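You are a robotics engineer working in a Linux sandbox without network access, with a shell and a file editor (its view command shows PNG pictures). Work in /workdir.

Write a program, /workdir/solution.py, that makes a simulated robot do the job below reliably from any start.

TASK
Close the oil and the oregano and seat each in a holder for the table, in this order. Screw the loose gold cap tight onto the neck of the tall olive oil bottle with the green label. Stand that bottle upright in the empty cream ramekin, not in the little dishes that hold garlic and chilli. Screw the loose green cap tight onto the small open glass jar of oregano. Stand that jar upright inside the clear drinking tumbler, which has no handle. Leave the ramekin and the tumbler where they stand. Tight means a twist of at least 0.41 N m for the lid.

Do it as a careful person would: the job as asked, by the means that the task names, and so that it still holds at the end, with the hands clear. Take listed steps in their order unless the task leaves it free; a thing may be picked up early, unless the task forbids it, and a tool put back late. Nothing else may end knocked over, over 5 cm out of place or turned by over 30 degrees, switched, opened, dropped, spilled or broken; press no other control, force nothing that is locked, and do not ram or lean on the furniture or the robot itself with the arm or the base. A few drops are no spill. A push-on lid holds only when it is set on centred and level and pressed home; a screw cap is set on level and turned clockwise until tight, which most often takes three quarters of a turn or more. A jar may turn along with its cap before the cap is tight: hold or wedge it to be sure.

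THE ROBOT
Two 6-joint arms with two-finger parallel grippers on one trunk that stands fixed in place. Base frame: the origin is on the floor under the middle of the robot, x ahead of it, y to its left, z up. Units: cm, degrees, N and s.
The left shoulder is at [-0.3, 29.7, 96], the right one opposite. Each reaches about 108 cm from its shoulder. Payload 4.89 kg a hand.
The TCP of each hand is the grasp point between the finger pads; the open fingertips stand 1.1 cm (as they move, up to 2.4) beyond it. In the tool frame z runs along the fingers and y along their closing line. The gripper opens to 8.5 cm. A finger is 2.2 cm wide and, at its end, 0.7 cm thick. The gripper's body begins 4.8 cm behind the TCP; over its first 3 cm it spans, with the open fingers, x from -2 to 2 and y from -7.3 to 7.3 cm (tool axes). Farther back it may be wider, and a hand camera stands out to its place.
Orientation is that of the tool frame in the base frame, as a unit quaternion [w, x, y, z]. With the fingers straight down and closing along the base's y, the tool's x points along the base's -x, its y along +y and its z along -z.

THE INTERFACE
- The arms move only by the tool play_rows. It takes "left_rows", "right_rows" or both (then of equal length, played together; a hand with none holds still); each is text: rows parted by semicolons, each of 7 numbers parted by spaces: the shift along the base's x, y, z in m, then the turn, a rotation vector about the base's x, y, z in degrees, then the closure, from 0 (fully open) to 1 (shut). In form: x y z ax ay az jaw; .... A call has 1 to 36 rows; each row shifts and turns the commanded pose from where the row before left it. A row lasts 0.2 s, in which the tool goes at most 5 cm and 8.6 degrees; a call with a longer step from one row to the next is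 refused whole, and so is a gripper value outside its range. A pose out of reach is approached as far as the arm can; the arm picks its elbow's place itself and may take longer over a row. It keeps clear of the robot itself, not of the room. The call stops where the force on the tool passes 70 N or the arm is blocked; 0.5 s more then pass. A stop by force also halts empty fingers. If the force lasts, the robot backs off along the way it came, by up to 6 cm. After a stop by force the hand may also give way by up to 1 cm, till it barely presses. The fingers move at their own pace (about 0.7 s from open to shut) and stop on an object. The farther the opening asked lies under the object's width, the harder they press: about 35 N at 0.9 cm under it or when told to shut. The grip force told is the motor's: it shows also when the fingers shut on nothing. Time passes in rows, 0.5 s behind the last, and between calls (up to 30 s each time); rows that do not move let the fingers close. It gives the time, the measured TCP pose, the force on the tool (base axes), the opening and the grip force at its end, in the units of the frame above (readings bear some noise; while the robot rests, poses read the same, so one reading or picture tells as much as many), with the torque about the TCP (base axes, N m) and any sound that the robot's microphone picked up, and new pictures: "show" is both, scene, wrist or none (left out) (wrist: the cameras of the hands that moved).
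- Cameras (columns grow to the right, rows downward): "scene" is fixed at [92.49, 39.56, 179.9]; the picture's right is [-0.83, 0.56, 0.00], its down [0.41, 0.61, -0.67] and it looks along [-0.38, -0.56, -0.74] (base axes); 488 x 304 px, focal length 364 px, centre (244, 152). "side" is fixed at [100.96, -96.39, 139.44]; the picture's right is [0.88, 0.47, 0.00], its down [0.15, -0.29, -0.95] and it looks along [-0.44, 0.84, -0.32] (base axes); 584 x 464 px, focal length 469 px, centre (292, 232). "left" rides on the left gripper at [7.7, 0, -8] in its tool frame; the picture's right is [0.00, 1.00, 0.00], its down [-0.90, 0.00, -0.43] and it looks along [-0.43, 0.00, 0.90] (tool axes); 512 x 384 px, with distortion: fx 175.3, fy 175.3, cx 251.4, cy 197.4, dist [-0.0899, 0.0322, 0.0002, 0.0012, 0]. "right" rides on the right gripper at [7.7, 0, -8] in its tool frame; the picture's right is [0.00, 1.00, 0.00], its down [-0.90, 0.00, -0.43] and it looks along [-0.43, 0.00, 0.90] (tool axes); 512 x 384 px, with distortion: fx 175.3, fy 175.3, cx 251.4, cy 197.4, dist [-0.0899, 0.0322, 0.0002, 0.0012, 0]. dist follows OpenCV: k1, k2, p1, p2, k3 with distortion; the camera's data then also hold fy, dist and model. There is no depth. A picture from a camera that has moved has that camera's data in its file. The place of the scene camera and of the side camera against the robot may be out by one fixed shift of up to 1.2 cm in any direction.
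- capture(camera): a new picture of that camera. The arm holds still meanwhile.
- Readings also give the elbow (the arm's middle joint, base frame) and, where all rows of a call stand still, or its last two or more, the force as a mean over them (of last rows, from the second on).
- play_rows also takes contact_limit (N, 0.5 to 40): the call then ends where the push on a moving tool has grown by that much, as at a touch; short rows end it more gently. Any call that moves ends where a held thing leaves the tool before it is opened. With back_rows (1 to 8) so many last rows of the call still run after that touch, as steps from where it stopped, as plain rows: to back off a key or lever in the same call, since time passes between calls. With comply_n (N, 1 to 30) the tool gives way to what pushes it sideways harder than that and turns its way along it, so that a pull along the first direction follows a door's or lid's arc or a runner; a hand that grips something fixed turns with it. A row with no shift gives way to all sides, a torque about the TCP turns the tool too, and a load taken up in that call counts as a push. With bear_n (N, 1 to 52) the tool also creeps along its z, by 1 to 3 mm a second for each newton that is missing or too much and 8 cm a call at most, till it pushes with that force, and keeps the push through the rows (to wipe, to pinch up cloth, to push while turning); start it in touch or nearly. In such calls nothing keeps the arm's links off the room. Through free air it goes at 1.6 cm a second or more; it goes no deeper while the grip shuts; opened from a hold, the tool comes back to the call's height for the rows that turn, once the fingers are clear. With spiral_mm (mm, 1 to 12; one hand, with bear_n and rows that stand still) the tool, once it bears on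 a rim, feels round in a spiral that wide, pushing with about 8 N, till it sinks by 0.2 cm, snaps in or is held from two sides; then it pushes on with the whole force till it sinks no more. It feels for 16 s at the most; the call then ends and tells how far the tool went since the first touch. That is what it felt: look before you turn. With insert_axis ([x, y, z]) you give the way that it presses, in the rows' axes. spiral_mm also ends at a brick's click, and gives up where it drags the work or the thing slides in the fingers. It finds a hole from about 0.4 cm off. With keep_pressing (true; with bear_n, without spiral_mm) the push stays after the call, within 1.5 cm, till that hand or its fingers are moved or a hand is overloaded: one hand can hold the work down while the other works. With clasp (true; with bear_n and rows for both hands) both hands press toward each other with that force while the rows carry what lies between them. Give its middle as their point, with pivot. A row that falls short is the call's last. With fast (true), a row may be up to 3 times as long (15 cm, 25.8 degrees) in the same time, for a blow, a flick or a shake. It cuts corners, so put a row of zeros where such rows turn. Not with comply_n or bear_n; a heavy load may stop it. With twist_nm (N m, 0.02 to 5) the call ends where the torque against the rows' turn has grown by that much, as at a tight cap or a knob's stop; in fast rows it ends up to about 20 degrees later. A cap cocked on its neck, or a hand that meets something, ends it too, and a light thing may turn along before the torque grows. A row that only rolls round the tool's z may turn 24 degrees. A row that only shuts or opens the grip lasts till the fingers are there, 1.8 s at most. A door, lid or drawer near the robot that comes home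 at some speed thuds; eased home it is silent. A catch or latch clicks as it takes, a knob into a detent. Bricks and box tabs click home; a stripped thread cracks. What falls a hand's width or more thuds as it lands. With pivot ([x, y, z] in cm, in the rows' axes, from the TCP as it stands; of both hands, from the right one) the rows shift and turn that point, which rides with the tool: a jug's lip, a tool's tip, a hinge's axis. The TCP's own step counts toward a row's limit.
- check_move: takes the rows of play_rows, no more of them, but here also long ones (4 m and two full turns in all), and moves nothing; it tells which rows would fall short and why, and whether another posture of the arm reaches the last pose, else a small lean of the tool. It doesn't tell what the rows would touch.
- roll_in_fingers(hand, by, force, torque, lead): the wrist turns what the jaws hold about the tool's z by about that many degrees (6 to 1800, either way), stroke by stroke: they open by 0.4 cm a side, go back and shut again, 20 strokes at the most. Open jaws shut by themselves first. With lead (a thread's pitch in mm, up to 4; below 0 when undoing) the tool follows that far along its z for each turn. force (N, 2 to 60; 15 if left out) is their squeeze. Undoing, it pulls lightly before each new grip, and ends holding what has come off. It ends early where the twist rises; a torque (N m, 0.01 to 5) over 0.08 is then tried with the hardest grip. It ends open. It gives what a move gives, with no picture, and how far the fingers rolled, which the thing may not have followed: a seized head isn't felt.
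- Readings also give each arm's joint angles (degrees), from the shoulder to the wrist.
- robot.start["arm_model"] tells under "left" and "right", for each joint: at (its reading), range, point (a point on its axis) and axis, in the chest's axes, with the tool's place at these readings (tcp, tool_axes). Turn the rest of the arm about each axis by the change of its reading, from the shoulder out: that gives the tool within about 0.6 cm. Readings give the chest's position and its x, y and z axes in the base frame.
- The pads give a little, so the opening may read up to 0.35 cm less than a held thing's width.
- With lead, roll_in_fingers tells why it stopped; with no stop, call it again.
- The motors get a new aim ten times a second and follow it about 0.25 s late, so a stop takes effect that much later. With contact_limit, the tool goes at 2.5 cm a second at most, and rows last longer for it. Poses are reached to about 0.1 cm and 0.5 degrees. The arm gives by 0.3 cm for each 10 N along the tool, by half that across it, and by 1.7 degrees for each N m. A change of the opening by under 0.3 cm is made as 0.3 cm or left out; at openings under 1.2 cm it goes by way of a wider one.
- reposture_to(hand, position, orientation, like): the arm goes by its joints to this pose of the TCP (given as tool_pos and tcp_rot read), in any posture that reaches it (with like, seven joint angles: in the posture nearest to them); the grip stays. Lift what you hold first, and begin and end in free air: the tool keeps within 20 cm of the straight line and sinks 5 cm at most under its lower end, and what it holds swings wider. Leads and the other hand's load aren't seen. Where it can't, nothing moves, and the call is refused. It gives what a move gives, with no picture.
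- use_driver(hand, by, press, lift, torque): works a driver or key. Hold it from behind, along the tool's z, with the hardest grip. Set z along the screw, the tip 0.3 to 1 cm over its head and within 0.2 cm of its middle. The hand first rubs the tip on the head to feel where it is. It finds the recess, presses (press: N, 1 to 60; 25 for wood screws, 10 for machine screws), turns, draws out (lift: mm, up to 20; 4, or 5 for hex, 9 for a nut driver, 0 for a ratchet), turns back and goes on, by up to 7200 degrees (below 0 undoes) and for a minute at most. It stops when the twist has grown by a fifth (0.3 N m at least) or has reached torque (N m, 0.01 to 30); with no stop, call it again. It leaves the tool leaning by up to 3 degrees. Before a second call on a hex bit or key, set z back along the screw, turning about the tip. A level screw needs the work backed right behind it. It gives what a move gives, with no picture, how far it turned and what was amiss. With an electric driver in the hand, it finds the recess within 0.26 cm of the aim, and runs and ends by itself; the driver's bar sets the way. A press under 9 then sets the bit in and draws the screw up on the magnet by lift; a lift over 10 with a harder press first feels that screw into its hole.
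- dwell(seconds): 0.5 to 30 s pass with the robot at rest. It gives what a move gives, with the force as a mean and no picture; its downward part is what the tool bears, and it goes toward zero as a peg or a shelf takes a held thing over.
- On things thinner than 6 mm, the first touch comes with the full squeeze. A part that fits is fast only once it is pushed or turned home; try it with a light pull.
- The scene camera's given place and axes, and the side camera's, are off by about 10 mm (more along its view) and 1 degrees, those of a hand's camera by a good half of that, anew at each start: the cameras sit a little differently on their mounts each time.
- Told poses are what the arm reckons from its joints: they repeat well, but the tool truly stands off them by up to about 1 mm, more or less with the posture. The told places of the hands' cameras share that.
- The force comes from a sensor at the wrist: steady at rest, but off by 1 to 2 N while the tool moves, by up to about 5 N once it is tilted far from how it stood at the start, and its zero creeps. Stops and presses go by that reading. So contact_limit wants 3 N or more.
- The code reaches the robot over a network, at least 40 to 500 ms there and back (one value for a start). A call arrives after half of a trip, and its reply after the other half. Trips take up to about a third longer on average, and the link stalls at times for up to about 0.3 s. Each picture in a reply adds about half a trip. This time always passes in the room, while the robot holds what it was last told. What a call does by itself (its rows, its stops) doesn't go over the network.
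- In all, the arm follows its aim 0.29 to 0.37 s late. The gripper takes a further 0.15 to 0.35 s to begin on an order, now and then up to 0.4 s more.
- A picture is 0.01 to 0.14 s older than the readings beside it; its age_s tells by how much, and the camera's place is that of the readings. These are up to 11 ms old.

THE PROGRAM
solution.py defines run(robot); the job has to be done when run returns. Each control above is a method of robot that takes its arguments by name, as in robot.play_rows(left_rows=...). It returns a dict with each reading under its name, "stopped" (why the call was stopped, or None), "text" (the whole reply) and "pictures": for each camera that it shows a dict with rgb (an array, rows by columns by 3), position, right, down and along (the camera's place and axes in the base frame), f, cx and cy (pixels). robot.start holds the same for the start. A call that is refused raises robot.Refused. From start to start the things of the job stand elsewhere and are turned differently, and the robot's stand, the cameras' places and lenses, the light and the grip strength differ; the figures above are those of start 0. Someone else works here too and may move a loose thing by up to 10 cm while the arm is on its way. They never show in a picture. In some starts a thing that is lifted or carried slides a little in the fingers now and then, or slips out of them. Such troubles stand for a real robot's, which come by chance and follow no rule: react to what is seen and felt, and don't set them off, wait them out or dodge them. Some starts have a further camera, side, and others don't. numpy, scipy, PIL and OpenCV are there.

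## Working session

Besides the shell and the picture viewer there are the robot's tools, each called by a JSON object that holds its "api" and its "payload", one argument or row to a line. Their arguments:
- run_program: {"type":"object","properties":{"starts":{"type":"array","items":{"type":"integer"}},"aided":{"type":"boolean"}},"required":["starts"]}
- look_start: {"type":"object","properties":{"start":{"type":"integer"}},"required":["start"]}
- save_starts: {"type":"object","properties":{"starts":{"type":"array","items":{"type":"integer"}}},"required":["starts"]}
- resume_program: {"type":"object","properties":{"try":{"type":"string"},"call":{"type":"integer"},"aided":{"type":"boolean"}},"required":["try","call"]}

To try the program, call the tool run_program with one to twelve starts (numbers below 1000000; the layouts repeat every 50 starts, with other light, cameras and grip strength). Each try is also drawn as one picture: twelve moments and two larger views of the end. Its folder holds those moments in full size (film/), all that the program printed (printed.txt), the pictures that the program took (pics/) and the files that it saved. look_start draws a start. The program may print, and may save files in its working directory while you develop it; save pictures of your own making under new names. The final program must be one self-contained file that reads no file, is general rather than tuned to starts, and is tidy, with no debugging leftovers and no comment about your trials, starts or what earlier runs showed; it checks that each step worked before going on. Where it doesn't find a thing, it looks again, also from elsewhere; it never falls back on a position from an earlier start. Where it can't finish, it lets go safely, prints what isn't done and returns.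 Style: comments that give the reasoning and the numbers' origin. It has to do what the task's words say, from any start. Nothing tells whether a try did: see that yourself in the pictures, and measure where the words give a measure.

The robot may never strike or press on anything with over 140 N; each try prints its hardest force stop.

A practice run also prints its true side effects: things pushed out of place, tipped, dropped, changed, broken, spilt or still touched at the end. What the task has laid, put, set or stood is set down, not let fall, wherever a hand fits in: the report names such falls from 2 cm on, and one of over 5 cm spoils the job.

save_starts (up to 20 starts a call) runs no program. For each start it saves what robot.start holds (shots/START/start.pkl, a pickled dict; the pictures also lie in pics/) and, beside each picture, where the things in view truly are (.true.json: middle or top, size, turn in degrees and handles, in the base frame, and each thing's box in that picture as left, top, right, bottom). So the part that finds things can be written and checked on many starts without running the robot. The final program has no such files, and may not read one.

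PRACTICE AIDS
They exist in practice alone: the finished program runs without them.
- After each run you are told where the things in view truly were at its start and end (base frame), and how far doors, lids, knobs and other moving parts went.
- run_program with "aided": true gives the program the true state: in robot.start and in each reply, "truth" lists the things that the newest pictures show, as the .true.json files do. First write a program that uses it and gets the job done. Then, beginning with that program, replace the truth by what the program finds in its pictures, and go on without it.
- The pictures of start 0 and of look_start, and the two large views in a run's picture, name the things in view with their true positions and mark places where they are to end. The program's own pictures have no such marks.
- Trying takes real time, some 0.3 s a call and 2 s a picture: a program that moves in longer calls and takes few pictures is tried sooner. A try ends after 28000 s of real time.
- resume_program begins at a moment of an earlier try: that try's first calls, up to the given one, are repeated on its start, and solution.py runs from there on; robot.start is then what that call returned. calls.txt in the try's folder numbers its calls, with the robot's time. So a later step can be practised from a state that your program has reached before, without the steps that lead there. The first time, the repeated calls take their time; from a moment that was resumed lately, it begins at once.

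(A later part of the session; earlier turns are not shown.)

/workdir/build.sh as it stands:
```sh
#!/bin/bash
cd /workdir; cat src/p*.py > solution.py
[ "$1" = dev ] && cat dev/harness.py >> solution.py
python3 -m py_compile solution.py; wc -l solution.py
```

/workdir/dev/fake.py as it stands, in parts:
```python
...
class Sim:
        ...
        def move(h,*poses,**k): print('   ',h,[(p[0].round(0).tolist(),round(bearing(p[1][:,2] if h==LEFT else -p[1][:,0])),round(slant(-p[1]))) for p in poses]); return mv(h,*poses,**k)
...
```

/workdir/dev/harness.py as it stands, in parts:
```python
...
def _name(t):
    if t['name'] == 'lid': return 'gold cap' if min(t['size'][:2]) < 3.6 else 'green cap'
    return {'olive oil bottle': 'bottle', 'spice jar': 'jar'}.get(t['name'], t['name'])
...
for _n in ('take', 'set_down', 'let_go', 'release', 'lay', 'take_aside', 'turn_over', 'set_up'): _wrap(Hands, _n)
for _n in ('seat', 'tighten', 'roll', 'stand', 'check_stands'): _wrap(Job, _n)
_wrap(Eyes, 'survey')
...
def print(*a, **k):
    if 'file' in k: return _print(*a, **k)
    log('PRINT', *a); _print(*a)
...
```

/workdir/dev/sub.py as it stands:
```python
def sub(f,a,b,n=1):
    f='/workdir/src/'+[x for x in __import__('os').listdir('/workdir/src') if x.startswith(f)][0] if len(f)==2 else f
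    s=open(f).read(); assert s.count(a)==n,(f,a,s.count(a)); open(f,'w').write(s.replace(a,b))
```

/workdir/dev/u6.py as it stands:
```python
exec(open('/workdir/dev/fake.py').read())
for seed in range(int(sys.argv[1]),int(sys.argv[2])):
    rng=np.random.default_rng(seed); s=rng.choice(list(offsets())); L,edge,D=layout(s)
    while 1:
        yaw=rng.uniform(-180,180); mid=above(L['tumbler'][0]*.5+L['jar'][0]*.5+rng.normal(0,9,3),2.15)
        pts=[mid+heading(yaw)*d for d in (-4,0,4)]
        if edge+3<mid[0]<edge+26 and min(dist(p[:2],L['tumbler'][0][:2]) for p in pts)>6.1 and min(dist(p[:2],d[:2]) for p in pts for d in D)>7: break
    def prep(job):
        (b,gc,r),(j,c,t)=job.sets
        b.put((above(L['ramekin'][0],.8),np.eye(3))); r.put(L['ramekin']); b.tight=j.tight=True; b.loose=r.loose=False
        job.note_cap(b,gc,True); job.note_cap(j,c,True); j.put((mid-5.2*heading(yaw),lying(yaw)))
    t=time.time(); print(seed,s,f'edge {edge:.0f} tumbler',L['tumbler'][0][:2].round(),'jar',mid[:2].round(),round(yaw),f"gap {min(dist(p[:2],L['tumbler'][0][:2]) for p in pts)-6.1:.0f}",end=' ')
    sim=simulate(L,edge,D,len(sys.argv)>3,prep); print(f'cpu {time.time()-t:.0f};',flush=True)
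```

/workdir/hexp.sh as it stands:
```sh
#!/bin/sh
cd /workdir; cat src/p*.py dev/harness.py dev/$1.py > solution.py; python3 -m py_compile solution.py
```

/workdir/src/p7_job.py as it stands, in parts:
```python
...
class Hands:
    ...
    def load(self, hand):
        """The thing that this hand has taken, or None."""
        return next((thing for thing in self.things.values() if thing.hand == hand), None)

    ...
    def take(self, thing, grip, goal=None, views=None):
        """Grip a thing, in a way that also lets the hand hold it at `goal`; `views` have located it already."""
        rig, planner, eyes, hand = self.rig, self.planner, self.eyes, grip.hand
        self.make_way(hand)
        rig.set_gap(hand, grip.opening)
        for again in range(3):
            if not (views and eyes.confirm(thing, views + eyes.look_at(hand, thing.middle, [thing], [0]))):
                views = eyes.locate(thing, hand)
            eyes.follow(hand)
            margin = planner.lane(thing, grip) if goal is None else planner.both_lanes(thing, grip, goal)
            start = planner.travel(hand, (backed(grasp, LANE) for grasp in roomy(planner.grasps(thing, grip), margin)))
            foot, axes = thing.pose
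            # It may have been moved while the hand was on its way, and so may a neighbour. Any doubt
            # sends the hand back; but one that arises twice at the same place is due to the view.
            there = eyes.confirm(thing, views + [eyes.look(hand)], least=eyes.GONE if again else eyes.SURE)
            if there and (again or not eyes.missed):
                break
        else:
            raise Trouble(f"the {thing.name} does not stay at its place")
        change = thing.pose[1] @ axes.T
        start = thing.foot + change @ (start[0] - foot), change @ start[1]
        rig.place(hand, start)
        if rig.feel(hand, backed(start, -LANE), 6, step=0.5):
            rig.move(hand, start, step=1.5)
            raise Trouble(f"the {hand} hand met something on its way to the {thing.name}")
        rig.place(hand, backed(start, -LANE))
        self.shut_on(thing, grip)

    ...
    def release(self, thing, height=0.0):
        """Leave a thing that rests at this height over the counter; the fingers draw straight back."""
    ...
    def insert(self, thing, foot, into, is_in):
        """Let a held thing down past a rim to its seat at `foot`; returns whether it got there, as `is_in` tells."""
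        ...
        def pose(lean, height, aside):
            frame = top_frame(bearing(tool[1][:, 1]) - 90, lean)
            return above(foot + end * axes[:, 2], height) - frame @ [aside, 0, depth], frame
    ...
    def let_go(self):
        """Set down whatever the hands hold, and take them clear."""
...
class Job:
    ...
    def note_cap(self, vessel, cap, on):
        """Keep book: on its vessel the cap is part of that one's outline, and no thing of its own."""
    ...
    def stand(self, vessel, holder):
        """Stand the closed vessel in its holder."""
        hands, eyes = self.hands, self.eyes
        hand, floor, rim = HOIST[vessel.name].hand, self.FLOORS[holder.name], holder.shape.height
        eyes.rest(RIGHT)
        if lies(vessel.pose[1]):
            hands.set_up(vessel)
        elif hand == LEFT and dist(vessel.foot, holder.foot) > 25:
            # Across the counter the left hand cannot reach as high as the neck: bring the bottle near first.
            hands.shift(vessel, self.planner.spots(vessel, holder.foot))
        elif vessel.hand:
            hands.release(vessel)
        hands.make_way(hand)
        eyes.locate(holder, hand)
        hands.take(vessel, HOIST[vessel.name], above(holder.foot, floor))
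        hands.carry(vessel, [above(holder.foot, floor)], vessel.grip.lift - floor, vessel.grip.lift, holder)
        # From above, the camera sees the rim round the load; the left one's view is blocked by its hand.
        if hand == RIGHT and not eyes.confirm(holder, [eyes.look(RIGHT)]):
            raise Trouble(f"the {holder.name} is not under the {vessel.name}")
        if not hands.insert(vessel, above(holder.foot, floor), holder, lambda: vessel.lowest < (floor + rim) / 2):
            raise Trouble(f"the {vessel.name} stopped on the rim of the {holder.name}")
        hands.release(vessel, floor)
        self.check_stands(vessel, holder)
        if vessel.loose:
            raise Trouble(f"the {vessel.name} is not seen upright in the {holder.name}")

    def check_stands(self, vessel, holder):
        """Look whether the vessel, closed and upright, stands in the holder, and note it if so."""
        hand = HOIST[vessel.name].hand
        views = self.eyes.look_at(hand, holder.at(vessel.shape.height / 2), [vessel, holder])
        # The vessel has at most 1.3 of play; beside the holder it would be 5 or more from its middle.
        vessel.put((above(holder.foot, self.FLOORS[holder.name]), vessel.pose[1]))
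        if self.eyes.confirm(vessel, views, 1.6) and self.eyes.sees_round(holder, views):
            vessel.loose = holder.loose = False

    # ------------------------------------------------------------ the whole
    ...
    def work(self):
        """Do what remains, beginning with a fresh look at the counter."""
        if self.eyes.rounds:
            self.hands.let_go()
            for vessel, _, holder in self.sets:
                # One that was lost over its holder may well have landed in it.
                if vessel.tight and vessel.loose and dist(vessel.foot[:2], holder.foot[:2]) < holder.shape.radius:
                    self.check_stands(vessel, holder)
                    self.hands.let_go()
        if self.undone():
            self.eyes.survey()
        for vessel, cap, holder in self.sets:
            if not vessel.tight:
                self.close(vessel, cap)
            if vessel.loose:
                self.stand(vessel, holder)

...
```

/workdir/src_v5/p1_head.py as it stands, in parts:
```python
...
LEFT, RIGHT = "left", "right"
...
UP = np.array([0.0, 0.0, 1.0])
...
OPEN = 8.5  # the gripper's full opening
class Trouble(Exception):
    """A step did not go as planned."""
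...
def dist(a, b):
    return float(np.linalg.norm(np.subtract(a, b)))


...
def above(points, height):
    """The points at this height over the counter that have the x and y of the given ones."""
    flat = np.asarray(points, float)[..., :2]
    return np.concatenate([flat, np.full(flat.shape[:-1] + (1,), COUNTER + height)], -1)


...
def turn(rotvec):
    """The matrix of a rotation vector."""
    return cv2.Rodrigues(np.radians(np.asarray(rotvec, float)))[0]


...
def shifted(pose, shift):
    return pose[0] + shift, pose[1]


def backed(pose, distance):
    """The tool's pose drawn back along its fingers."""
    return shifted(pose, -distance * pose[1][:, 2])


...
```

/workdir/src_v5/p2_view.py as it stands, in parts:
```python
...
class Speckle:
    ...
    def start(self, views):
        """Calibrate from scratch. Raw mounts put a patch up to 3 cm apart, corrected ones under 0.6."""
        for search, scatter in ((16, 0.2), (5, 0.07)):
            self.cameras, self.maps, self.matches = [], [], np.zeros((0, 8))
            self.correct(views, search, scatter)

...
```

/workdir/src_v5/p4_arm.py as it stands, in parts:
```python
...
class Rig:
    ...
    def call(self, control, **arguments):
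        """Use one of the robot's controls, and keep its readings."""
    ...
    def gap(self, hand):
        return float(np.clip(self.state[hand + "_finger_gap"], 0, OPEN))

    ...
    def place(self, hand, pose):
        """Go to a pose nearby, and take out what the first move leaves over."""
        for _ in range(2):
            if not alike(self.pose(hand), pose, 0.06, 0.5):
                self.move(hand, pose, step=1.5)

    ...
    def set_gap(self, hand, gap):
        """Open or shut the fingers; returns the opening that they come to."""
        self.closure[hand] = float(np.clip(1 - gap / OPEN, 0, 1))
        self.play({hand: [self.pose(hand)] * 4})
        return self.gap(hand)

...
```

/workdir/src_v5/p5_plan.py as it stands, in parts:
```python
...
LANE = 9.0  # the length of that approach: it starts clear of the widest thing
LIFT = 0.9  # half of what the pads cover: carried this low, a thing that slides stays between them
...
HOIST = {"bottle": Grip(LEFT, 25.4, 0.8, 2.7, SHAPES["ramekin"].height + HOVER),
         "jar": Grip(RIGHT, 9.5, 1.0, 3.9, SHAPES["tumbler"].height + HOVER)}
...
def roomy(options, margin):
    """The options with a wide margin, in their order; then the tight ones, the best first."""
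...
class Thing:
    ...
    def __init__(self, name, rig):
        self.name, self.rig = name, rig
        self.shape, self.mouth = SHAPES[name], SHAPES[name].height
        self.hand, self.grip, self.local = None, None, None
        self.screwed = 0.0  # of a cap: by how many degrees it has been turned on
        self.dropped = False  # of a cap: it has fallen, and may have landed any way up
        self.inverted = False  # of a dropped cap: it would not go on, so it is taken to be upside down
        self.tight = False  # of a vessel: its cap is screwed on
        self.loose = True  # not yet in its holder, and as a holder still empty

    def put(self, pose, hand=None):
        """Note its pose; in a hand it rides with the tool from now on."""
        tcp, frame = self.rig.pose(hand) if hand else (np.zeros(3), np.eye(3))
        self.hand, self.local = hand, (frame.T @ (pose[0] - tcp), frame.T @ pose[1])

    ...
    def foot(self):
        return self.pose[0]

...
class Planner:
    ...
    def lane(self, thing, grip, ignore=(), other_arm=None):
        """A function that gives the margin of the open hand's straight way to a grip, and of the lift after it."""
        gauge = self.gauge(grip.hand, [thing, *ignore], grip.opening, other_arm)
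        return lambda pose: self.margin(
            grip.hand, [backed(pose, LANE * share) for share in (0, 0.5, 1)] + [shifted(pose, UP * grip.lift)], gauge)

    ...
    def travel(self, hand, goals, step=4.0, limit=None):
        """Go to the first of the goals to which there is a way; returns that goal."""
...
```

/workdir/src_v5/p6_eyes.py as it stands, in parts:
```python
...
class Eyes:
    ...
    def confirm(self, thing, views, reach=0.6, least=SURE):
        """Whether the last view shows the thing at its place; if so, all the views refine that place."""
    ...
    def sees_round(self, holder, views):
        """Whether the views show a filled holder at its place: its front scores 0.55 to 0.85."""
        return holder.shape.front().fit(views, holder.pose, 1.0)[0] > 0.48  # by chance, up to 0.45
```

```bash
cd /workdir && cat > /tmp/ed.py <<'EOF'
exec(open('/workdir/dev/sub.py').read())
sub('p7', '''        start = thing.foot + change @ (start[0] - foot), change @ start[1]
        rig.place(hand, start)
''', '''        self.approach(thing, grip, (thing.foot + change @ (start[0] - foot), change @ start[1]))

    def approach(self, thing, grip, start):
        """Creep down the lane from `start` with open fingers, and shut them on the thing."""
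        rig, hand = self.rig, grip.hand
        rig.place(hand, start)
''')
sub('p7', '''        hand, floor, rim = HOIST[vessel.name].hand, self.FLOORS[holder.name], holder.shape.height
''', '''        hand, floor = HOIST[vessel.name].hand, self.FLOORS[holder.name]
''')
sub('p7', '''        if not hands.insert(vessel, above(holder.foot, floor), holder, lambda: vessel.lowest < (floor + rim) / 2):
            raise Trouble(f"the {vessel.name} stopped on the rim of the {holder.name}")
        hands.release(vessel, floor)
        self.check_stands(vessel, holder)
        if vessel.loose:
            raise Trouble(f"the {vessel.name} is not seen upright in the {holder.name}")

    def check_stands(self, vessel, holder):
        """Look whether the vessel, closed and upright, stands in the holder, and note it if so."""
''', '''        self.set_in(vessel, holder)

    def set_in(self, vessel, holder):
        """Set the held vessel down on the floor of the holder under it, and see that it stands there."""
        floor, rim, vessel.dropped = self.FLOORS[holder.name], holder.shape.height, False
        if not self.hands.insert(vessel, above(holder.foot, floor), holder, lambda: vessel.lowest < (floor + rim) / 2):
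            raise Trouble(f"the {vessel.name} stopped on the rim of the {holder.name}")
        self.hands.release(vessel, floor)
        if not self.stands_in(vessel, holder):
            raise Trouble(f"the {vessel.name} is not seen upright in the {holder.name}")
        vessel.loose = holder.loose = False

    def stand_anew(self, vessel, holder):
        """A vessel that has fallen into its holder has not been stood there: lift it, and seat it by touch."""
        print(f"The {vessel.name} has fallen into the {holder.name}; it is taken up and set down.")
        rig, planner, grip = self.rig, self.planner, HOIST[vessel.name]
        rig.set_gap(grip.hand, grip.opening)
        grasps = roomy(planner.grasps(vessel, grip), planner.lane(vessel, grip, [holder]))
        self.hands.approach(vessel, grip, planner.travel(grip.hand, (backed(grasp, LANE) for grasp in grasps)))
        rig.move(grip.hand, shifted(rig.pose(grip.hand), UP * LIFT), step=1.2)
        self.set_in(vessel, holder)

    def stands_in(self, vessel, holder):
        """Look whether the vessel, closed and upright, stands in the holder."""
''')
sub('p7', '''        if self.eyes.confirm(vessel, views, 1.6) and self.eyes.sees_round(holder, views):
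            vessel.loose = holder.loose = False
''', '''        return self.eyes.confirm(vessel, views, 1.6) and self.eyes.sees_round(holder, views)
''')
sub('p7', '''                if vessel.tight and vessel.loose and dist(vessel.foot[:2], holder.foot[:2]) < holder.shape.radius:
                    self.check_stands(vessel, holder)
                    self.hands.let_go()
''', '''                over = vessel.tight and vessel.loose and dist(vessel.foot[:2], holder.foot[:2]) < holder.shape.radius
                if over and self.stands_in(vessel, holder):
                    if vessel.dropped:
                        self.stand_anew(vessel, holder)
                    vessel.loose = holder.loose = False
            self.hands.let_go()
''')
sub('p5', "self.dropped = False  # of a cap: it has fallen, and may have landed any way up", "self.dropped = False  # it has fallen; a cap may then have landed any way up")
EOF
python3 /tmp/ed.py; sed -i "s/'stand', 'check_stands')/'stand', 'stands_in', 'stand_anew')/" dev/harness.py; grep -n check_stands dev/fake.py dev/u6.py src/*.py
cat > dev/exp12.py <<'EOF'

def prep(job):
    """the jar has just fallen out of the right hand, over the tumbler"""
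    rig = job.rig; T = {_name(t): t for t in rig.call('capture', camera='scene')['truth']}
    (b, gc, r), (j, c, t) = job.sets
    b.put((above(T['bottle']['centre'], .8), turn(UP * T['bottle']['yaw']))); r.put((above(T['bottle']['centre'], 0), np.eye(3)))
    b.tight = j.tight = True; b.loose = r.loose = False
    job.note_cap(b, gc, True); job.note_cap(j, c, True)
    rig.closure[RIGHT] = 1; rig.closure[LEFT] = 1 - rig.gap(LEFT) / OPEN
    tcp = rig.pose(RIGHT)[0]; j.grip = HOIST['jar']; j.put((tcp - 10.5 * UP, np.eye(3)), RIGHT)
    t.put((above(T['tumbler']['centre'], 0), np.eye(3))); job.eyes.rounds = 1
    shots = pickle.loads(__import__('base64').b64decode(MOUNT)); job.eyes.speckle.error = shots; job.planner.edge = 60
EOF
python3 - <<'EOF'
import pickle,base64
S=pickle.load(open('/workdir/runs/038_start272/shots.pkl','rb'))
m={}
for s in S:
    if 'mount' in s: m[s['hand']]=s['mount']
open('/workdir/dev/exp12.py','a').write(f"MOUNT = {base64.b64encode(pickle.dumps(m))!r}\n")
EOF
./hexp.sh exp12; awk 'length>120{print FILENAME": "FNR": "length}' src/p*.py
```

```text
(no output)
```

{"api": "resume_program", "payload": {
  "try": "038_start272",
  "call": 342,
  "aided": true
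}}

```text
start 272: the program ran to its end; ended at 1118 s after 109 calls; force stops 0; side effects: none; picture: runs/039_start272/film.png
truly, at the start (base frame, cm): olive oil bottle middle [79.3, 29.6, 105.8], turned 5.0 degrees; ramekin middle [67.8, 26.7, 93.7], turned 68.0 degrees; spice jar middle [78.8, -9.0, 96.4], turned -49.0 degrees; tumbler middle [67.6, -16.4, 96.0], turned 82.0 degrees
truly, at the end (base frame, cm): olive oil bottle middle [67.8, 26.8, 106.6], turned -6.0 degrees; ramekin middle [67.8, 26.8, 93.7], turned 69.0 degrees; spice jar middle [67.6, -16.6, 97.6], turned -35.0 degrees; tumbler middle [67.6, -16.5, 96.0], turned 81.0 degrees; lid middle [67.8, 26.8, 120.3], turned -80.0 degrees; lid middle [67.6, -16.6, 102.0], turned 127.0 degrees
truly, parts that move: back left burner knob turns from 0 (shut) to 165 (open) degrees: 0 at the start, 0 to 0 on the way, 0 at the end; top drawer slides from 0 (shut) to 575 (open) mm: 0 at the start, 0 to 0 on the way, 0 at the end; second drawer slides from 0 (shut) to 575 (open) mm: 0 at the start, 0 to 0 on the way, 0 at the end; front left burner knob turns from 0 (shut) to 165 (open) degrees: 0 at the start, 0 to 0 on the way, 0 at the end; oven knob turns from 0 (shut) to 265 (open) degrees: 0 at the start, 0 to 0 on the way, 0 at the end
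The jar has fallen into the tumbler; it is taken up and set down.
Trouble in standing the jar in the tumbler: the jar is not seen upright in the tumbler.
Trouble in standing the jar in the tumbler: the jar is not found.
Both are closed and stand in their holders.
```

```bash
cd /workdir && cut -c1-200 runs/039_start272/log.txt
```

```text
 914.7 > let_go (call 1)
 917.6 > stands_in jar tumbler (call 2)
 923.6     confirm jar [1] score 0.62 True [ 67.94 -15.88  92.6 ] err [0.04 0.12 0.  ] tilt 0.0/0  
 923.6     sees_round tumbler [0, 1] score 0.80 True [ 67.6 -16.5  91.4] err [0. 0. 0.] tilt 0.0/0  
 923.6 > stand_anew jar tumbler (call 6)
 923.6 PRINT The jar has fallen into the tumbler; it is taken up and set down.
 936.1     shut_on jar  [ 67.95 -15.91  92.6 ] err [0.05 0.09 0.  ] tilt 0.0/0 gap 3.88 
 940.4     lower jar -0.010000000000005116 [ 67.62 -16.5   92.59] err [ 0.02  0.1  -0.01] tilt 0.0/0 gap 3.88 F [0.0, -0.4, 1.3] T [0.02, 0.07, 0.01]
 940.4     insert jar True [ 67.62 -16.5   92.59] err [ 0.02  0.1  -0.01] tilt 0.0/0 gap 3.88 F [0.0, -0.4, 1.3] T [0.02, 0.07, 0.01]
 940.4 > release jar 1.2 (call 14)
 944.5 > stands_in jar tumbler (call 16)
 949.9     confirm jar [3] score 0.40 False [ 67.6 -16.5  92.6] err [0.  0.1 0. ] tilt 0.0/0  
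 949.9 PRINT Trouble in standing the jar in the tumbler: the jar is not seen upright in the tumbler.
 949.9 > let_go (call 20)
 953.0 > stands_in jar tumbler (call 21)
 959.1     confirm jar [5] score 0.50 True [ 66.86 -16.66  92.6 ] err [-0.74 -0.06  0.  ] tilt 0.0/0  
 959.1     sees_round tumbler [4, 5] score 0.32 False [ 67.6 -16.5  91.4] err [0. 0. 0.] tilt 0.0/0  
 959.1 > let_go (call 25)
 962.2 > survey (call 26)
 992.3     candidates tumbler survey 0.72 0.72 [ 67.7 -16.4] | 0.26 0.26 [ 68.4 -57.2] err [0.06 0.1  0.  ] tilt 0.0/0
 992.3     candidates jar survey -0.11 0.23 [ 62.2 -13.6] | -0.15 0.21 [ 61.7 -50.9] err [-5.45  3.04 -1.2 ] tilt 0.0/0
1004.9     candidates jar [18, 19] 0.14 0.18 [ 77.1 -26.6] | -0.05 0.35 [ 62. -15.] err [ 6.76 -5.8  -4.05] tilt 90.0/0
1017.6     candidates jar [20, 21, 22] -0.11 0.29 [ 60.8 -15. ] | -0.17 0.23 [ 62.1 -18.2] err [-6.76  1.56 -1.2 ] tilt 0.0/0
1025.5     candidates jar [23, 24] 0.18 0.18 [ 78.9 -24.1] | 0.17 0.19 [ 81.8 -21.9] err [ 8.06 -3.65 -4.05] tilt 90.0/0
1029.2     missed {'jar'} [25] err [-5.45  3.04 -1.2 ] tilt 0.0/0
1032.7     candidates jar [25, 26] 0.02 0.24 [ 77.5 -28. ] | -0.15 0.19 [ 60.4 -19. ] err [ 8.24 -6.65 -4.05] tilt 90.0/0
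1044.2     candidates jar [27, 28, 29] 0.15 0.15 [ 69.4 -15.3] | -0.06 0.28 [ 61.5 -17.5] err [ 6.73  2.18 -4.05] tilt 90.0/0
1051.2     candidates jar [30, 31] 0.19 0.19 [ 81.  -24.9] | 0.02 0.31 [ 83.5 -22.9] err [10.93 -4.01 -4.05] tilt 90.0/0
1059.3     candidates jar [32, 33] 0.05 0.33 [ 61.6 -55. ] | -0.04 0.28 [ 61.6 -64.2] err [ -6.1  -43.4   -4.05] tilt 90.0/0
1071.0     candidates jar [34, 35, 36] -0.09 0.22 [ 62. -55.] | -0.14 0.21 [ 70.4 -55.8] err [ -5.7  -43.41  -4.05] tilt 90.0/0
1078.5     candidates jar [37, 38] 0.07 0.18 [ 79.3 -57.9] | 0.05 0.33 [ 61.4 -73.7] err [ 11.71 -41.3   -1.2 ] tilt 0.0/0
1085.6     candidates jar [39, 40] 0.03 0.28 [ 61.7 -77.7] | -0.04 0.25 [ 62.4 -74.5] err [ -5.51 -56.15  -4.05] tilt 90.0/0
1097.3     candidates jar [41, 42, 43] 0.00 0.25 [ 62.5 -59.2] | -0.04 0.26 [ 60.2 -65. ] err [ -5.23 -47.64  -4.05] tilt 90.0/0
1104.7     candidates jar [44, 45] 0.05 0.34 [ 61.5 -77.4] | 0.03 0.29 [ 62.  -74.7] err [ -5.73 -55.86  -4.05] tilt 90.0/0
1104.7 PRINT Trouble in standing the jar in the tumbler: the jar is not found.
1104.7 > let_go (call 103)
1108.4 > stands_in jar tumbler (call 104)
1114.6     confirm jar [47] score 0.69 True [ 67.58 -16.46  92.6 ] err [-0.02  0.14  0.  ] tilt 0.0/0  
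1114.6     sees_round tumbler [46, 47] score 0.82 True [ 67.66 -16.4   91.4 ] err [0.06 0.1  0.  ] tilt 0.0/0  
1114.6 > let_go (call 108)
1117.9 > let_go (call 109)
1117.9 PRINT Both are closed and stand in their holders.
1117.9 cpu 26 calls 109 pics 48
1117.9 truth bottle [67.8, 26.8, 106.6] 0 [92.2, 121.0]
1117.9 truth ramekin [67.8, 26.8, 93.7] 0 [91.4, 96.0]
1117.9 truth jar [67.6, -16.6, 97.6] 0 [92.6, 102.6]
1117.9 truth tumbler [67.6, -16.5, 96.0] 0 [91.4, 100.6]
1117.9 truth green cap [67.6, -16.6, 102.0] 0 [101.1, 102.9]
1117.9 truth gold cap [67.8, 26.8, 120.3] 0 [119.3, 121.3]
```

```bash
cd /workdir && ./build.sh && rm -rf src_v6 && cp -r src src_v6 && sed -n '/def stand(self/,$p' solution.py; grep -nE "truth|open\(|pickle|import |start [0-9]|trial|earlier run" solution.py
```

```text
1834 solution.py
    def stand(self, vessel, holder):
        """Stand the closed vessel in its holder."""
        hands, eyes = self.hands, self.eyes
        hand, floor = HOIST[vessel.name].hand, self.FLOORS[holder.name]
        eyes.rest(RIGHT)
        if lies(vessel.pose[1]):
            hands.set_up(vessel)
        elif hand == LEFT and dist(vessel.foot, holder.foot) > 25:
            # Across the counter the left hand cannot reach as high as the neck: bring the bottle near first.
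            hands.shift(vessel, self.planner.spots(vessel, holder.foot))
        elif vessel.hand:
            hands.release(vessel)
        hands.make_way(hand)
        eyes.locate(holder, hand)
        hands.take(vessel, HOIST[vessel.name], above(holder.foot, floor))
        hands.carry(vessel, [above(holder.foot, floor)], vessel.grip.lift - floor, vessel.grip.lift, holder)
        # From above, the camera sees the rim round the load; the left one's view is blocked by its hand.
        if hand == RIGHT and not eyes.confirm(holder, [eyes.look(RIGHT)]):
            raise Trouble(f"the {holder.name} is not under the {vessel.name}")
        self.set_in(vessel, holder)

    def set_in(self, vessel, holder):
        """Set the held vessel down on the floor of the holder under it, and see that it stands there."""
        floor, rim, vessel.dropped = self.FLOORS[holder.name], holder.shape.height, False
        if not self.hands.insert(vessel, above(holder.foot, floor), holder, lambda: vessel.lowest < (floor + rim) / 2):
            raise Trouble(f"the {vessel.name} stopped on the rim of the {holder.name}")
        self.hands.release(vessel, floor)
        if not self.stands_in(vessel, holder):
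            raise Trouble(f"the {vessel.name} is not seen upright in the {holder.name}")
        vessel.loose = holder.loose = False

    def stand_anew(self, vessel, holder):
        """A vessel that has fallen into its holder has not been stood there: lift it, and seat it by touch."""
        print(f"The {vessel.name} has fallen into the {holder.name}; it is taken up and set down.")
        rig, planner, grip = self.rig, self.planner, HOIST[vessel.name]
        rig.set_gap(grip.hand, grip.opening)
        grasps = roomy(planner.grasps(vessel, grip), planner.lane(vessel, grip, [holder]))
        self.hands.approach(vessel, grip, planner.travel(grip.hand, (backed(grasp, LANE) for grasp in grasps)))
        rig.move(grip.hand, shifted(rig.pose(grip.hand), UP * LIFT), step=1.2)
        self.set_in(vessel, holder)

    def stands_in(self, vessel, holder):
        """Look whether the vessel, closed and upright, stands in the holder."""
        hand = HOIST[vessel.name].hand
        views = self.eyes.look_at(hand, holder.at(vessel.shape.height / 2), [vessel, holder])
        # The vessel has at most 1.3 of play; beside the holder it would be 5 or more from its middle.
        vessel.put((above(holder.foot, self.FLOORS[holder.name]), vessel.pose[1]))
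        return self.eyes.confirm(vessel, views, 1.6) and self.eyes.sees_round(holder, views)

    # ------------------------------------------------------------ the whole

    def undone(self):
        """The steps that remain, in their order."""
        steps = []
        for vessel, cap, holder in self.sets:
            steps += [f"screwing the {cap.name} onto the {vessel.name}"] * (not vessel.tight)
            steps += [f"standing the {vessel.name} in the {holder.name}"] * vessel.loose
        return steps

    def work(self):
        """Do what remains, beginning with a fresh look at the counter."""
        if self.eyes.rounds:
            self.hands.let_go()
            for vessel, _, holder in self.sets:
                # One that was lost over its holder may well have landed in it.
                over = vessel.tight and vessel.loose and dist(vessel.foot[:2], holder.foot[:2]) < holder.shape.radius
                if over and self.stands_in(vessel, holder):
                    if vessel.dropped:
                        self.stand_anew(vessel, holder)
                    vessel.loose = holder.loose = False
            self.hands.let_go()
        if self.undone():
            self.eyes.survey()
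        for vessel, cap, holder in self.sets:
            if not vessel.tight:
                self.close(vessel, cap)
            if vessel.loose:
                self.stand(vessel, holder)

    def do(self):
        """Work until all is done or one step has failed too often; then let go and tell how things stand."""
        failures = collections.Counter()
        while self.undone() and failures[self.undone()[0]] < self.ATTEMPTS:
            try:
                self.work()
            except Trouble as trouble:
                failures[self.undone()[0]] += 1
                print(f"Trouble in {self.undone()[0]}: {trouble}.")
        for _ in range(2):
            try:
                self.hands.let_go()
                break
            except Trouble as trouble:
                print(f"Trouble in letting go: {trouble}.")
        undone = self.undone()
        print("Not done: " + "; ".join(undone) if undone else "Both are closed and stand in their holders.")


def run(robot):
    Job(robot).do()
9:import collections
10:import contextlib
11:import itertools
12:import math
13:import typing
15:import cv2
16:import numpy as np
17:from scipy.optimize import least_squares
18:from scipy.sparse import csgraph
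19:from scipy.spatial.transform import Rotation
```

```bash
cd /workdir && ./build.sh && wc -l solution.py && grep -n "truth\|open(\|pickle\|imwrite\|\.save(" solution.py | head; python3 -c "import ast;ast.parse(open('/workdir/solution.py').read());print('ok')"; ls
```

```text
1834 solution.py
1834 solution.py
ok
__pycache__
build.sh
dev
dump.py
exp.sh
hexp.sh
lying.sh
mont.py
pics
plan_all.sh
runs
shots
solution.py
src
src_old
src_v1
src_v2
src_v3
src_v4
src_v5
src_v6
start0
v
```

```bash
cd /workdir && sed -n 1,420p solution.py
```

```text
"""Cap the oil bottle and the oregano jar, and stand them in the ramekin and the tumbler.

The left hand is the vice: held level, it grips the bottle and then the jar from the side.
The right hand works from above: it fetches the caps, screws them on and carries the jar.
Everything is found with the two hand cameras, whose mounts are calibrated on the spot.
Lengths are in cm and angles in degrees, in the base frame, unless a comment says otherwise.
A pose is a pair: a point and a matrix whose columns are the axes.
"""
import collections
import contextlib
import itertools
import math
import typing

import cv2
import numpy as np
from scipy.optimize import least_squares
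from scipy.sparse import csgraph
from scipy.spatial.transform import Rotation

LEFT, RIGHT = "left", "right"
OTHER = {LEFT: RIGHT, RIGHT: LEFT}
UP = np.array([0.0, 0.0, 1.0])
COUNTER = 91.4  # a standard 36-inch worktop
OPEN = 8.5  # the gripper's full opening


class Trouble(Exception):
    """A step did not go as planned."""


class Stopped(Trouble):
    """A move through free air was stopped by force."""


# ---------------------------------------------------------------- geometry

def unit(v):
    v = np.asarray(v, float)
    return v / (np.linalg.norm(v, axis=-1, keepdims=True) + 1e-12)


def dist(a, b):
    return float(np.linalg.norm(np.subtract(a, b)))


def heading(yaw):
    """The level unit vector at this angle from the base's x."""
    return np.array([math.cos(math.radians(yaw)), math.sin(math.radians(yaw)), 0.0])


def bearing(v):
    """A vector's angle from the base's x, as seen from above."""
    return math.degrees(math.atan2(v[1], v[0]))


def wrap(angle, period=360.0):
    return (angle + period / 2) % period - period / 2


def above(points, height):
    """The points at this height over the counter that have the x and y of the given ones."""
    flat = np.asarray(points, float)[..., :2]
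    return np.concatenate([flat, np.full(flat.shape[:-1] + (1,), COUNTER + height)], -1)


def ground_grid(x_range, y_range, step):
    """Points on the counter, as a map whose rows run along x and whose columns run along y."""
    return above(np.dstack(np.meshgrid(np.arange(*x_range, step), np.arange(*y_range, step), indexing="ij")), 0)


def turn(rotvec):
    """The matrix of a rotation vector."""
    return cv2.Rodrigues(np.radians(np.asarray(rotvec, float)))[0]


def turn_between(frame, goal):
    """The rotation vector that takes a frame to the goal."""
    return np.degrees(cv2.Rodrigues(goal @ frame.T)[0].ravel())


def slant(axes):
    """The angle between a thing's own z and the vertical."""
    return math.degrees(math.acos(np.clip(axes[2, 2], -1, 1)))


def lies(axes):
    return slant(axes) > 45


def lying(yaw):
    """The axes of a thing on its side, with its top toward the heading yaw."""
    return turn([0, 0, yaw]) @ turn([0, 90, 0])


def righting(axes):
    """The least turn that stands a thing with these axes upright."""
    return turn(unit(np.cross(axes[:, 2], UP)) * slant(axes))


def top_frame(yaw, lean=0.0):
    """Fingers down and leaning toward the heading yaw, the camera behind them."""
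    return turn([0, 0, yaw]) @ turn([0, -lean, 0]) @ np.diag([-1.0, 1.0, -1.0])


def side_frame(yaw, dip=0.0):
    """Fingers along the heading yaw and dipping under the level, the camera on top."""
    return top_frame(yaw, 90.0 - dip) @ np.diag([-1.0, -1.0, 1.0])


def shifted(pose, shift):
    return pose[0] + shift, pose[1]


def backed(pose, distance):
    """The tool's pose drawn back along its fingers."""
    return shifted(pose, -distance * pose[1][:, 2])


def between(start, goal, share):
    """The pose at this share of the straight way from one pose to another."""
    return start[0] + (goal[0] - start[0]) * share, turn(turn_between(start[1], goal[1]) * share) @ start[1]


def alike(pose, other, shift, swing):
    """Whether two poses are at most `shift` and `swing` apart."""
    return dist(pose[0], other[0]) <= shift and np.linalg.norm(turn_between(pose[1], other[1])) <= swing


def stepped(poses, step, swing):
    """Poses along the straight ways through the given ones, at most `step` and `swing` apart."""
    path = [poses[0]]
    for start, goal in zip(poses, poses[1:]):
        count = max(dist(start[0], goal[0]) / step, np.linalg.norm(turn_between(start[1], goal[1])) / swing, 1)
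        path += [between(start, goal, share) for share in np.linspace(0, 1, math.ceil(count) + 1)[1:]]
    return path


def tip_reach(gap):
    """How far the fingertips stand beyond the TCP: they swing on an arc, from 1.1 (open) to 2.45."""
    return math.sqrt(5.7 ** 2 - (gap / 2 - 0.5) ** 2) - 3.2


# ---------------------------------------------------------------- pictures

def mounted(told, error):
    """A camera's place and axes (rows), given a shift and a turn of its mount in its own axes."""
    place, axes = told
    return place + error[:3] @ axes, turn(error[3:]).T @ axes


class View:
    """A hand camera's picture, with the corrected place of the camera."""

    def __init__(self, picture, hand, pose, gap, other_arm):
        self.hand, self.pose, self.gap, self.other_arm = hand, pose, gap, other_arm
        self.rgb = np.ascontiguousarray(picture["rgb"], np.uint8)
        self.told = (np.array(picture["position"], float),
                     np.array([picture[k] for k in ("right", "down", "along")], float))
        self.place, self.axes = self.told
        # The told centre counts from the picture's corner, OpenCV from the first pixel's middle.
        self.lens = np.array([[picture["f"], 0, picture["cx"] - 0.5],
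                              [0, picture.get("fy", picture["f"]), picture["cy"] - 0.5], [0, 0, 1]])
        self.warp = [float(k) for k in picture.get("dist", np.zeros(5))]

        # On a square-root scale an edge counts nearly alike in the shade and in the glare.
        tone = cv2.GaussianBlur(np.sqrt(self.rgb.astype(np.float32) / 255), (0, 0), 0.6)
        self.grey = tone.mean(2)
        gx = cv2.Scharr(tone, cv2.CV_32F, 1, 0) / 32
        gy = cv2.Scharr(tone, cv2.CV_32F, 0, 1) / 32
        # The gradient with its angle doubled, so that both flanks of a thin line add up.
        self.edges = np.dstack([(gx * gx - gy * gy).mean(2), (2 * gx * gy).mean(2), (gx * gx + gy * gy).mean(2)])
        self.grain = float(np.percentile(self.edges[:220, :, 2], 40))  # the fingers begin at row 220
        self.set_mount(np.zeros(6))

    def set_mount(self, error):
        """Put the camera where it is with this error of its mount."""
        self.place, self.axes = mounted(self.told, error)
        self.clear = self._clear_of_robot()
        self._fields = {}

    def project(self, points):
        """The pixels of points."""
        local = (np.asarray(points, np.float32) - self.place.astype(np.float32)) @ self.axes.T.astype(np.float32)
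        x, y, depth = np.moveaxis(local, -1, 0)
        # The picture's corners are 61 degrees off its axis. What lies beyond 68 is drawn in to
        # that angle: still off the picture, but where the lens formula holds.
        depth = np.maximum(depth, 0.4 * np.sqrt(x * x + y * y) + 1e-3)
        x, y = x / depth, y / depth
        r2 = x * x + y * y
        k1, k2, p1, p2, k3 = self.warp
        (fx, _, cx), (_, fy, cy) = self.lens[:2].tolist()
        gain = 1 + r2 * (k1 + r2 * (k2 + r2 * k3))
        u = fx * (x * gain + 2 * p1 * x * y + p2 * (r2 + 2 * x * x)) + cx
        v = fy * (y * gain + 2 * p2 * x * y + p1 * (r2 + 2 * y * y)) + cy
        return np.stack([u, v], -1)

    @staticmethod
    def sample(image, pixels):
        """Image values at pixels of any shape; zero off the picture."""
        flat = np.asarray(pixels, np.float32).reshape(-1, 2)
        padded = np.zeros((-(-len(flat) // 512) * 512, 2), np.float32)  # remap takes no long sides
        padded[:len(flat)] = flat
        values = cv2.remap(image, padded.reshape(-1, 512, 2), None, cv2.INTER_LINEAR)
        return values.reshape(len(padded), -1)[:len(flat)].reshape(pixels.shape[:-1] + image.shape[2:])

    def _clear_of_robot(self):
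        """1 where the picture shows the room, 0 where it shows the robot."""
        mask = np.ones(self.grey.shape, np.uint8)
        (tcp, frame), half, tip = self.pose, self.gap / 2, tip_reach(self.gap)
        # One side of the gripper, traced in its own pictures, as outlines (y, z) with a
        # half width: pad, linkage, palm.
        parts = [([(half, tip), (half + 0.8, tip), (half + 1.4, tip - 4), (half, tip - 4)], 1.15),
                 ([(half + 0.2, tip - 3.8), (half + 3, tip - 4.2), (half + 3.2, tip - 5), (5.5, -8), (0.8, -6.5)], 2.0),
                 ([(0, -4.6), (3.2, -4.6), (3.2, -8), (0, -8)], 1.6)]
        outlines = [tcp + np.array([(x, side * y, z) for y, z in outline for x in (-width, width)]) @ frame.T
                    for (outline, width), side in itertools.product(parts, (-1, 1))]
        circle = np.array([heading(a)[:2] for a in range(0, 360, 45)])
        for centre, radius in zip(self.other_arm[:, :3], self.other_arm[:, 3]):
            if (centre - self.place) @ self.axes[2] > radius:
                outlines.append(centre + radius * circle @ unit(np.cross(centre - self.place, self.axes[:2])))
        for outline in outlines:
            cv2.fillConvexPoly(mask, cv2.convexHull(self.project(outline).astype(np.int32)), 0)
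        return cv2.erode(mask, np.ones((7, 7), np.uint8), borderValue=0).astype(np.float32)

    def hide(self, shape, pose):
        """Leave out the part of the picture that a thing covers."""
        foot, axes = pose
        points, _ = shape.outline(((self.place - foot) @ axes)[None])
        cv2.fillConvexPoly(self.clear, cv2.convexHull(self.project(points[0] @ axes.T + foot).astype(np.int32)), 0)
        self._fields = {}

    def field(self, blur):
        """Per pixel: the edge's doubled direction (length up to 1 for a clean edge) and `clear`."""
        if blur not in self._fields:
            edges = cv2.GaussianBlur(self.edges, (0, 0), blur)
            # Three times the grain's energy halves an edge's vote: specks count for little.
            share = self.clear / (edges[..., 2] + 3 * self.grain + 1e-9)
            self._fields[blur] = np.dstack([edges[..., 0] * share, edges[..., 1] * share, self.clear])
        return self._fields[blur]


class Speckle:
    """What the counter's speckle tells: the cameras' mount errors, and where the counter begins.

    Laid flat on the counter, all pictures must show a patch of it at the same place. The
    arms' poses are good to 0.1, so the offsets that remain are due to the mounts.
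    """

    STEP, PATCH = 0.2, 15  # cm a pixel (about what the cameras resolve); half a patch in pixels

    def __init__(self):
        self.grid = ground_grid((46, 112), (-66, 66), self.STEP)  # all that the hands can reach
        self.error = {LEFT: np.zeros(6), RIGHT: np.zeros(6)}
        self.cameras, self.maps, self.matches = [], [], np.zeros((0, 8))

    def _flatten(self, view):
        """The picture's fine pattern as a map of the counter, and where that map is valid."""
        pixels = view.project(self.grid)
        flat = view.sample(view.grey, pixels)
        band = cv2.GaussianBlur(flat, (0, 0), 0.7) - cv2.GaussianBlur(flat, (0, 0), 2.5)
        band /= np.sqrt(cv2.GaussianBlur(band * band, (0, 0), 4) + 1e-6)
        # Farther than 55 the speckle is too fine for the camera.
        valid = (view.sample(view.clear, pixels) > 0.99) & (np.linalg.norm(self.grid - view.place, axis=2) < 55)
        return band * valid, valid.astype(np.uint8)

    def _add(self, view, search):
        """Match a view with the earlier ones: rows of two views' numbers and their rays."""
        band, valid = self._flatten(view)
        half, wide, rows = self.PATCH, self.PATCH + search, []
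        whole = cv2.erode(valid, np.ones((2 * half + 1,) * 2, np.uint8), borderValue=0)
        for number, earlier, its_whole, place, axes in self.maps:
            for r, c in np.argwhere((whole & its_whole)[wide:-wide:20, wide:-wide:20]) * 20 + wide:
                fit = cv2.matchTemplate(band[r - wide:r + wide + 1, c - wide:c + wide + 1],
                                        earlier[r - half:r + half + 1, c - half:c + half + 1], cv2.TM_CCOEFF_NORMED)
                _, peak, _, (v, u) = cv2.minMaxLoc(fit)
                if peak < 0.3 or not (0 < u < 2 * search and 0 < v < 2 * search):
                    continue
                rivals = fit.copy()
                rivals[max(u - 2, 0):u + 3, max(v - 2, 0):v + 3] = 0
                # A straight edge matches all along itself: only a lone peak counts.
                if rivals.max() < 0.65 * peak:
                    sides = fit[[u - 1, u + 1], v], fit[u, [v - 1, v + 1]]
                    fine = [(b - a) / (2 * (2 * peak - a - b) + 1e-9) for a, b in sides]
                    there = self.grid[r, c] + np.r_[np.add([u, v], fine) - search, 0] * self.STEP
                    rows.append([number, len(self.cameras), *axes @ (self.grid[r, c] - place),
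                                 *view.axes @ (there - view.place)])
        self.matches = np.vstack([self.matches, np.reshape(rows, (-1, 8))])
        # The first dozen views cover the whole counter; the last few overlap most with the next.
        self.maps = self.maps[:12] + self.maps[12:][-3:] + [(len(self.cameras), band, whole, view.place, view.axes)]
        self.cameras.append((view.hand, view.told))

    def _offsets(self, errors):
        """How far apart each matched patch lies in its two pictures, with these mount errors."""
        poses = [mounted(told, errors[:6] if hand == LEFT else errors[6:12]) for hand, told in self.cameras]
        places, axes = (np.array(part) for part in zip(*poses))
        spots = []
        for side in (0, 1):
            index = self.matches[:, side].astype(int)
            rays = np.einsum("nk,nkl->nl", self.matches[:, 2 + 3 * side:5 + 3 * side], axes[index])
            drop = COUNTER + errors[12] - places[index, 2:]
            spots.append(places[index, :2] + rays[:, :2] * drop / rays[:, 2:])
        return (spots[0] - spots[1]).ravel()

    def correct(self, views, search=5, scatter=0.07):
        """Take new views into the calibration, and put their cameras right."""
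        for view in views:
            view.set_mount(self.error[view.hand])
            self._add(view, search)
        if len(self.matches) >= 40:
            # A weak prior holds the mounts near the told ones, and the counter near its height.
            errors = least_squares(lambda e: np.r_[self._offsets(e), 0.1 * e],
                                   np.r_[self.error[LEFT], self.error[RIGHT], 0], loss="cauchy", f_scale=scatter,
                                   ftol=1e-5).x
            self.error = {LEFT: errors[:6], RIGHT: errors[6:12]}
            for view in views:
                view.set_mount(self.error[view.hand])

    def start(self, views):
        """Calibrate from scratch. Raw mounts put a patch up to 3 cm apart, corrected ones under 0.6."""
        for search, scatter in ((16, 0.2), (5, 0.07)):
            self.cameras, self.maps, self.matches = [], [], np.zeros((0, 8))
            self.correct(views, search, scatter)

    def front_edge(self, views):
        """The x from which on the views agree: before it they show the floor, each differently."""
        bands, valid = (np.array(part, np.float32) for part in zip(*map(self._flatten, views)))
        count = valid.sum(0)
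        agreeing = (bands.sum(0) ** 2 - (bands ** 2).sum(0)).sum(1)
        pairs = (count * (count - 1)).sum(1)
        share = agreeing / np.maximum(pairs, 100)
        # The step that fits best, from no agreement up to the usual one. The blur puts it 0.9 early.
        level = np.percentile(share[pairs > 100], 70)
        return float(self.grid[np.cumsum(share - level / 2).argmin(), 0, 0]) + 0.9


# ---------------------------------------------------------------- outlines

SQUARE, BODY, BODY_CORNER = "square", 5.9, 1.2  # the bottle's body: its width, its corners' radius


class Shape:
    """A thing's outline as a camera would see it, to be scored against the edges in pictures.

    tiers: (radius, top) of the upright cylinders that enclose it.
    rings: (radius, height, part, points), where part is "all" or the half "near" or "far".
    walls: (radius, height, radius, height, points a side).
    A radius of SQUARE stands for the bottle's body.
    on_side: its outline when it lies, if that is another.
    """

    def __init__(self, tiers, rings, walls, on_side=None):
        self.tiers, self.rings, self.walls, self.on_side = tiers, rings, walls, on_side or self
        self.radius, self.height = tiers[0][0], tiers[-1][1]
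        self.square = any(wall[0] is SQUARE for wall in walls)

    def capped(self, cap, top):
        """This outline with a cap on it, whose top is at the given height."""
        foot = top - cap.height
        return Shape(self.tiers + [(cap.radius, top)],
                     [ring for ring in self.rings if ring[1] < foot]
                     + [(radius, z + foot, part, count) for radius, z, part, count in cap.rings],
                     [wall for wall in self.walls if wall[3] < foot]
                     + [(r0, z0 + foot, r1, z1 + foot, count) for r0, z0, r1, z1, count in cap.walls])

    def front(self):
        """The part of a holder's outline that a thing standing in it does not hide."""
        rings = [(radius, z, "near", min(count, 12)) for radius, z, part, count in self.rings if part != "far"]
        return Shape(self.tiers, rings, self.walls)

    def outline(self, eye):
        """Points and tangents for cameras at `eye` (n x 3), all in the thing's own axes."""
        toward = np.arctan2(eye[:, 1:2], eye[:, :1])
        away = np.hypot(eye[:, :1], eye[:, 1:2]) + 1e-6
        points, tangents = [], []

        def add(to, *parts):
            to.append(np.stack(np.broadcast_arrays(*parts, toward)[:3], -1))

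        for radius, height, part, count in self.rings:
            share = (np.arange(count) + 0.5) / count - 0.5
            if radius is SQUARE:
                # The edges of the two faces that are turned to the camera.
                first = np.floor(toward / (np.pi / 2)) * np.pi / 2
                for face in (first + 0 * share, first + np.pi / 2 + 0 * share):
                    cos, sin, side = np.cos(face), np.sin(face), share * (BODY - 2 * BODY_CORNER)
                    add(points, BODY / 2 * cos - side * sin, BODY / 2 * sin + side * cos, height)
                    add(tangents, -sin, cos, 0)
            else:
                middle, span = {"all": (0, 2 * np.pi), "near": (0, 2.6), "far": (np.pi, 2.6)}[part]
                angle = toward + middle + span * share
                add(points, radius * np.cos(angle), radius * np.sin(angle), height)
                add(tangents, -np.sin(angle), np.cos(angle), 0)
        for (r0, z0, r1, z1, count), side in itertools.product(self.walls, (-1, 1)):
            share = (np.arange(count) + 0.5) / count
            # The wall shows its edge where the line of sight grazes it.
            angle = toward + side * np.arccos(np.minimum((3.5 if r0 is SQUARE else r0) / away, 1)) + 0 * share
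            cos, sin, height = np.cos(angle), np.sin(angle), z0 + (z1 - z0) * share
            if r0 is SQUARE:
                inner = BODY / 2 - BODY_CORNER
                add(points, inner * np.sign(cos) + BODY_CORNER * cos, inner * np.sign(sin) + BODY_CORNER * sin, height)
                add(tangents, 0 * cos, 0, 1)
            else:
                radius, (out, up) = r0 + (r1 - r0) * share, unit([r1 - r0, z1 - z0])
                add(points, radius * cos, radius * sin, height)
                add(tangents, out * cos, out * sin, up)
        return np.concatenate(points, 1), np.concatenate(tangents, 1)

    def votes(self, view, feet, axes, blur):
        """For each foot and outline point: how well the edge there agrees, and if it is in view."""
        points, tangents = (self.on_side if lies(axes) else self).outline((view.place - feet) @ axes)
        points = points @ axes.T + feet[:, None]
        pixels = view.project(points)
        du, dv = np.moveaxis(view.project(points + 0.1 * tangents @ axes.T) - pixels, -1, 0)
        field = view.sample(view.field(blur), pixels)
        agree = (field[..., 0] * (dv * dv - du * du) - 2 * field[..., 1] * du * dv) / (du * du + dv * dv + 1e-9)
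        return agree, field[..., 2]

    def score(self, views, feet, axes, blur=0.7):
        """The mean agreement: 0 by chance, 1 for a clean outline. Near views count for more."""
```

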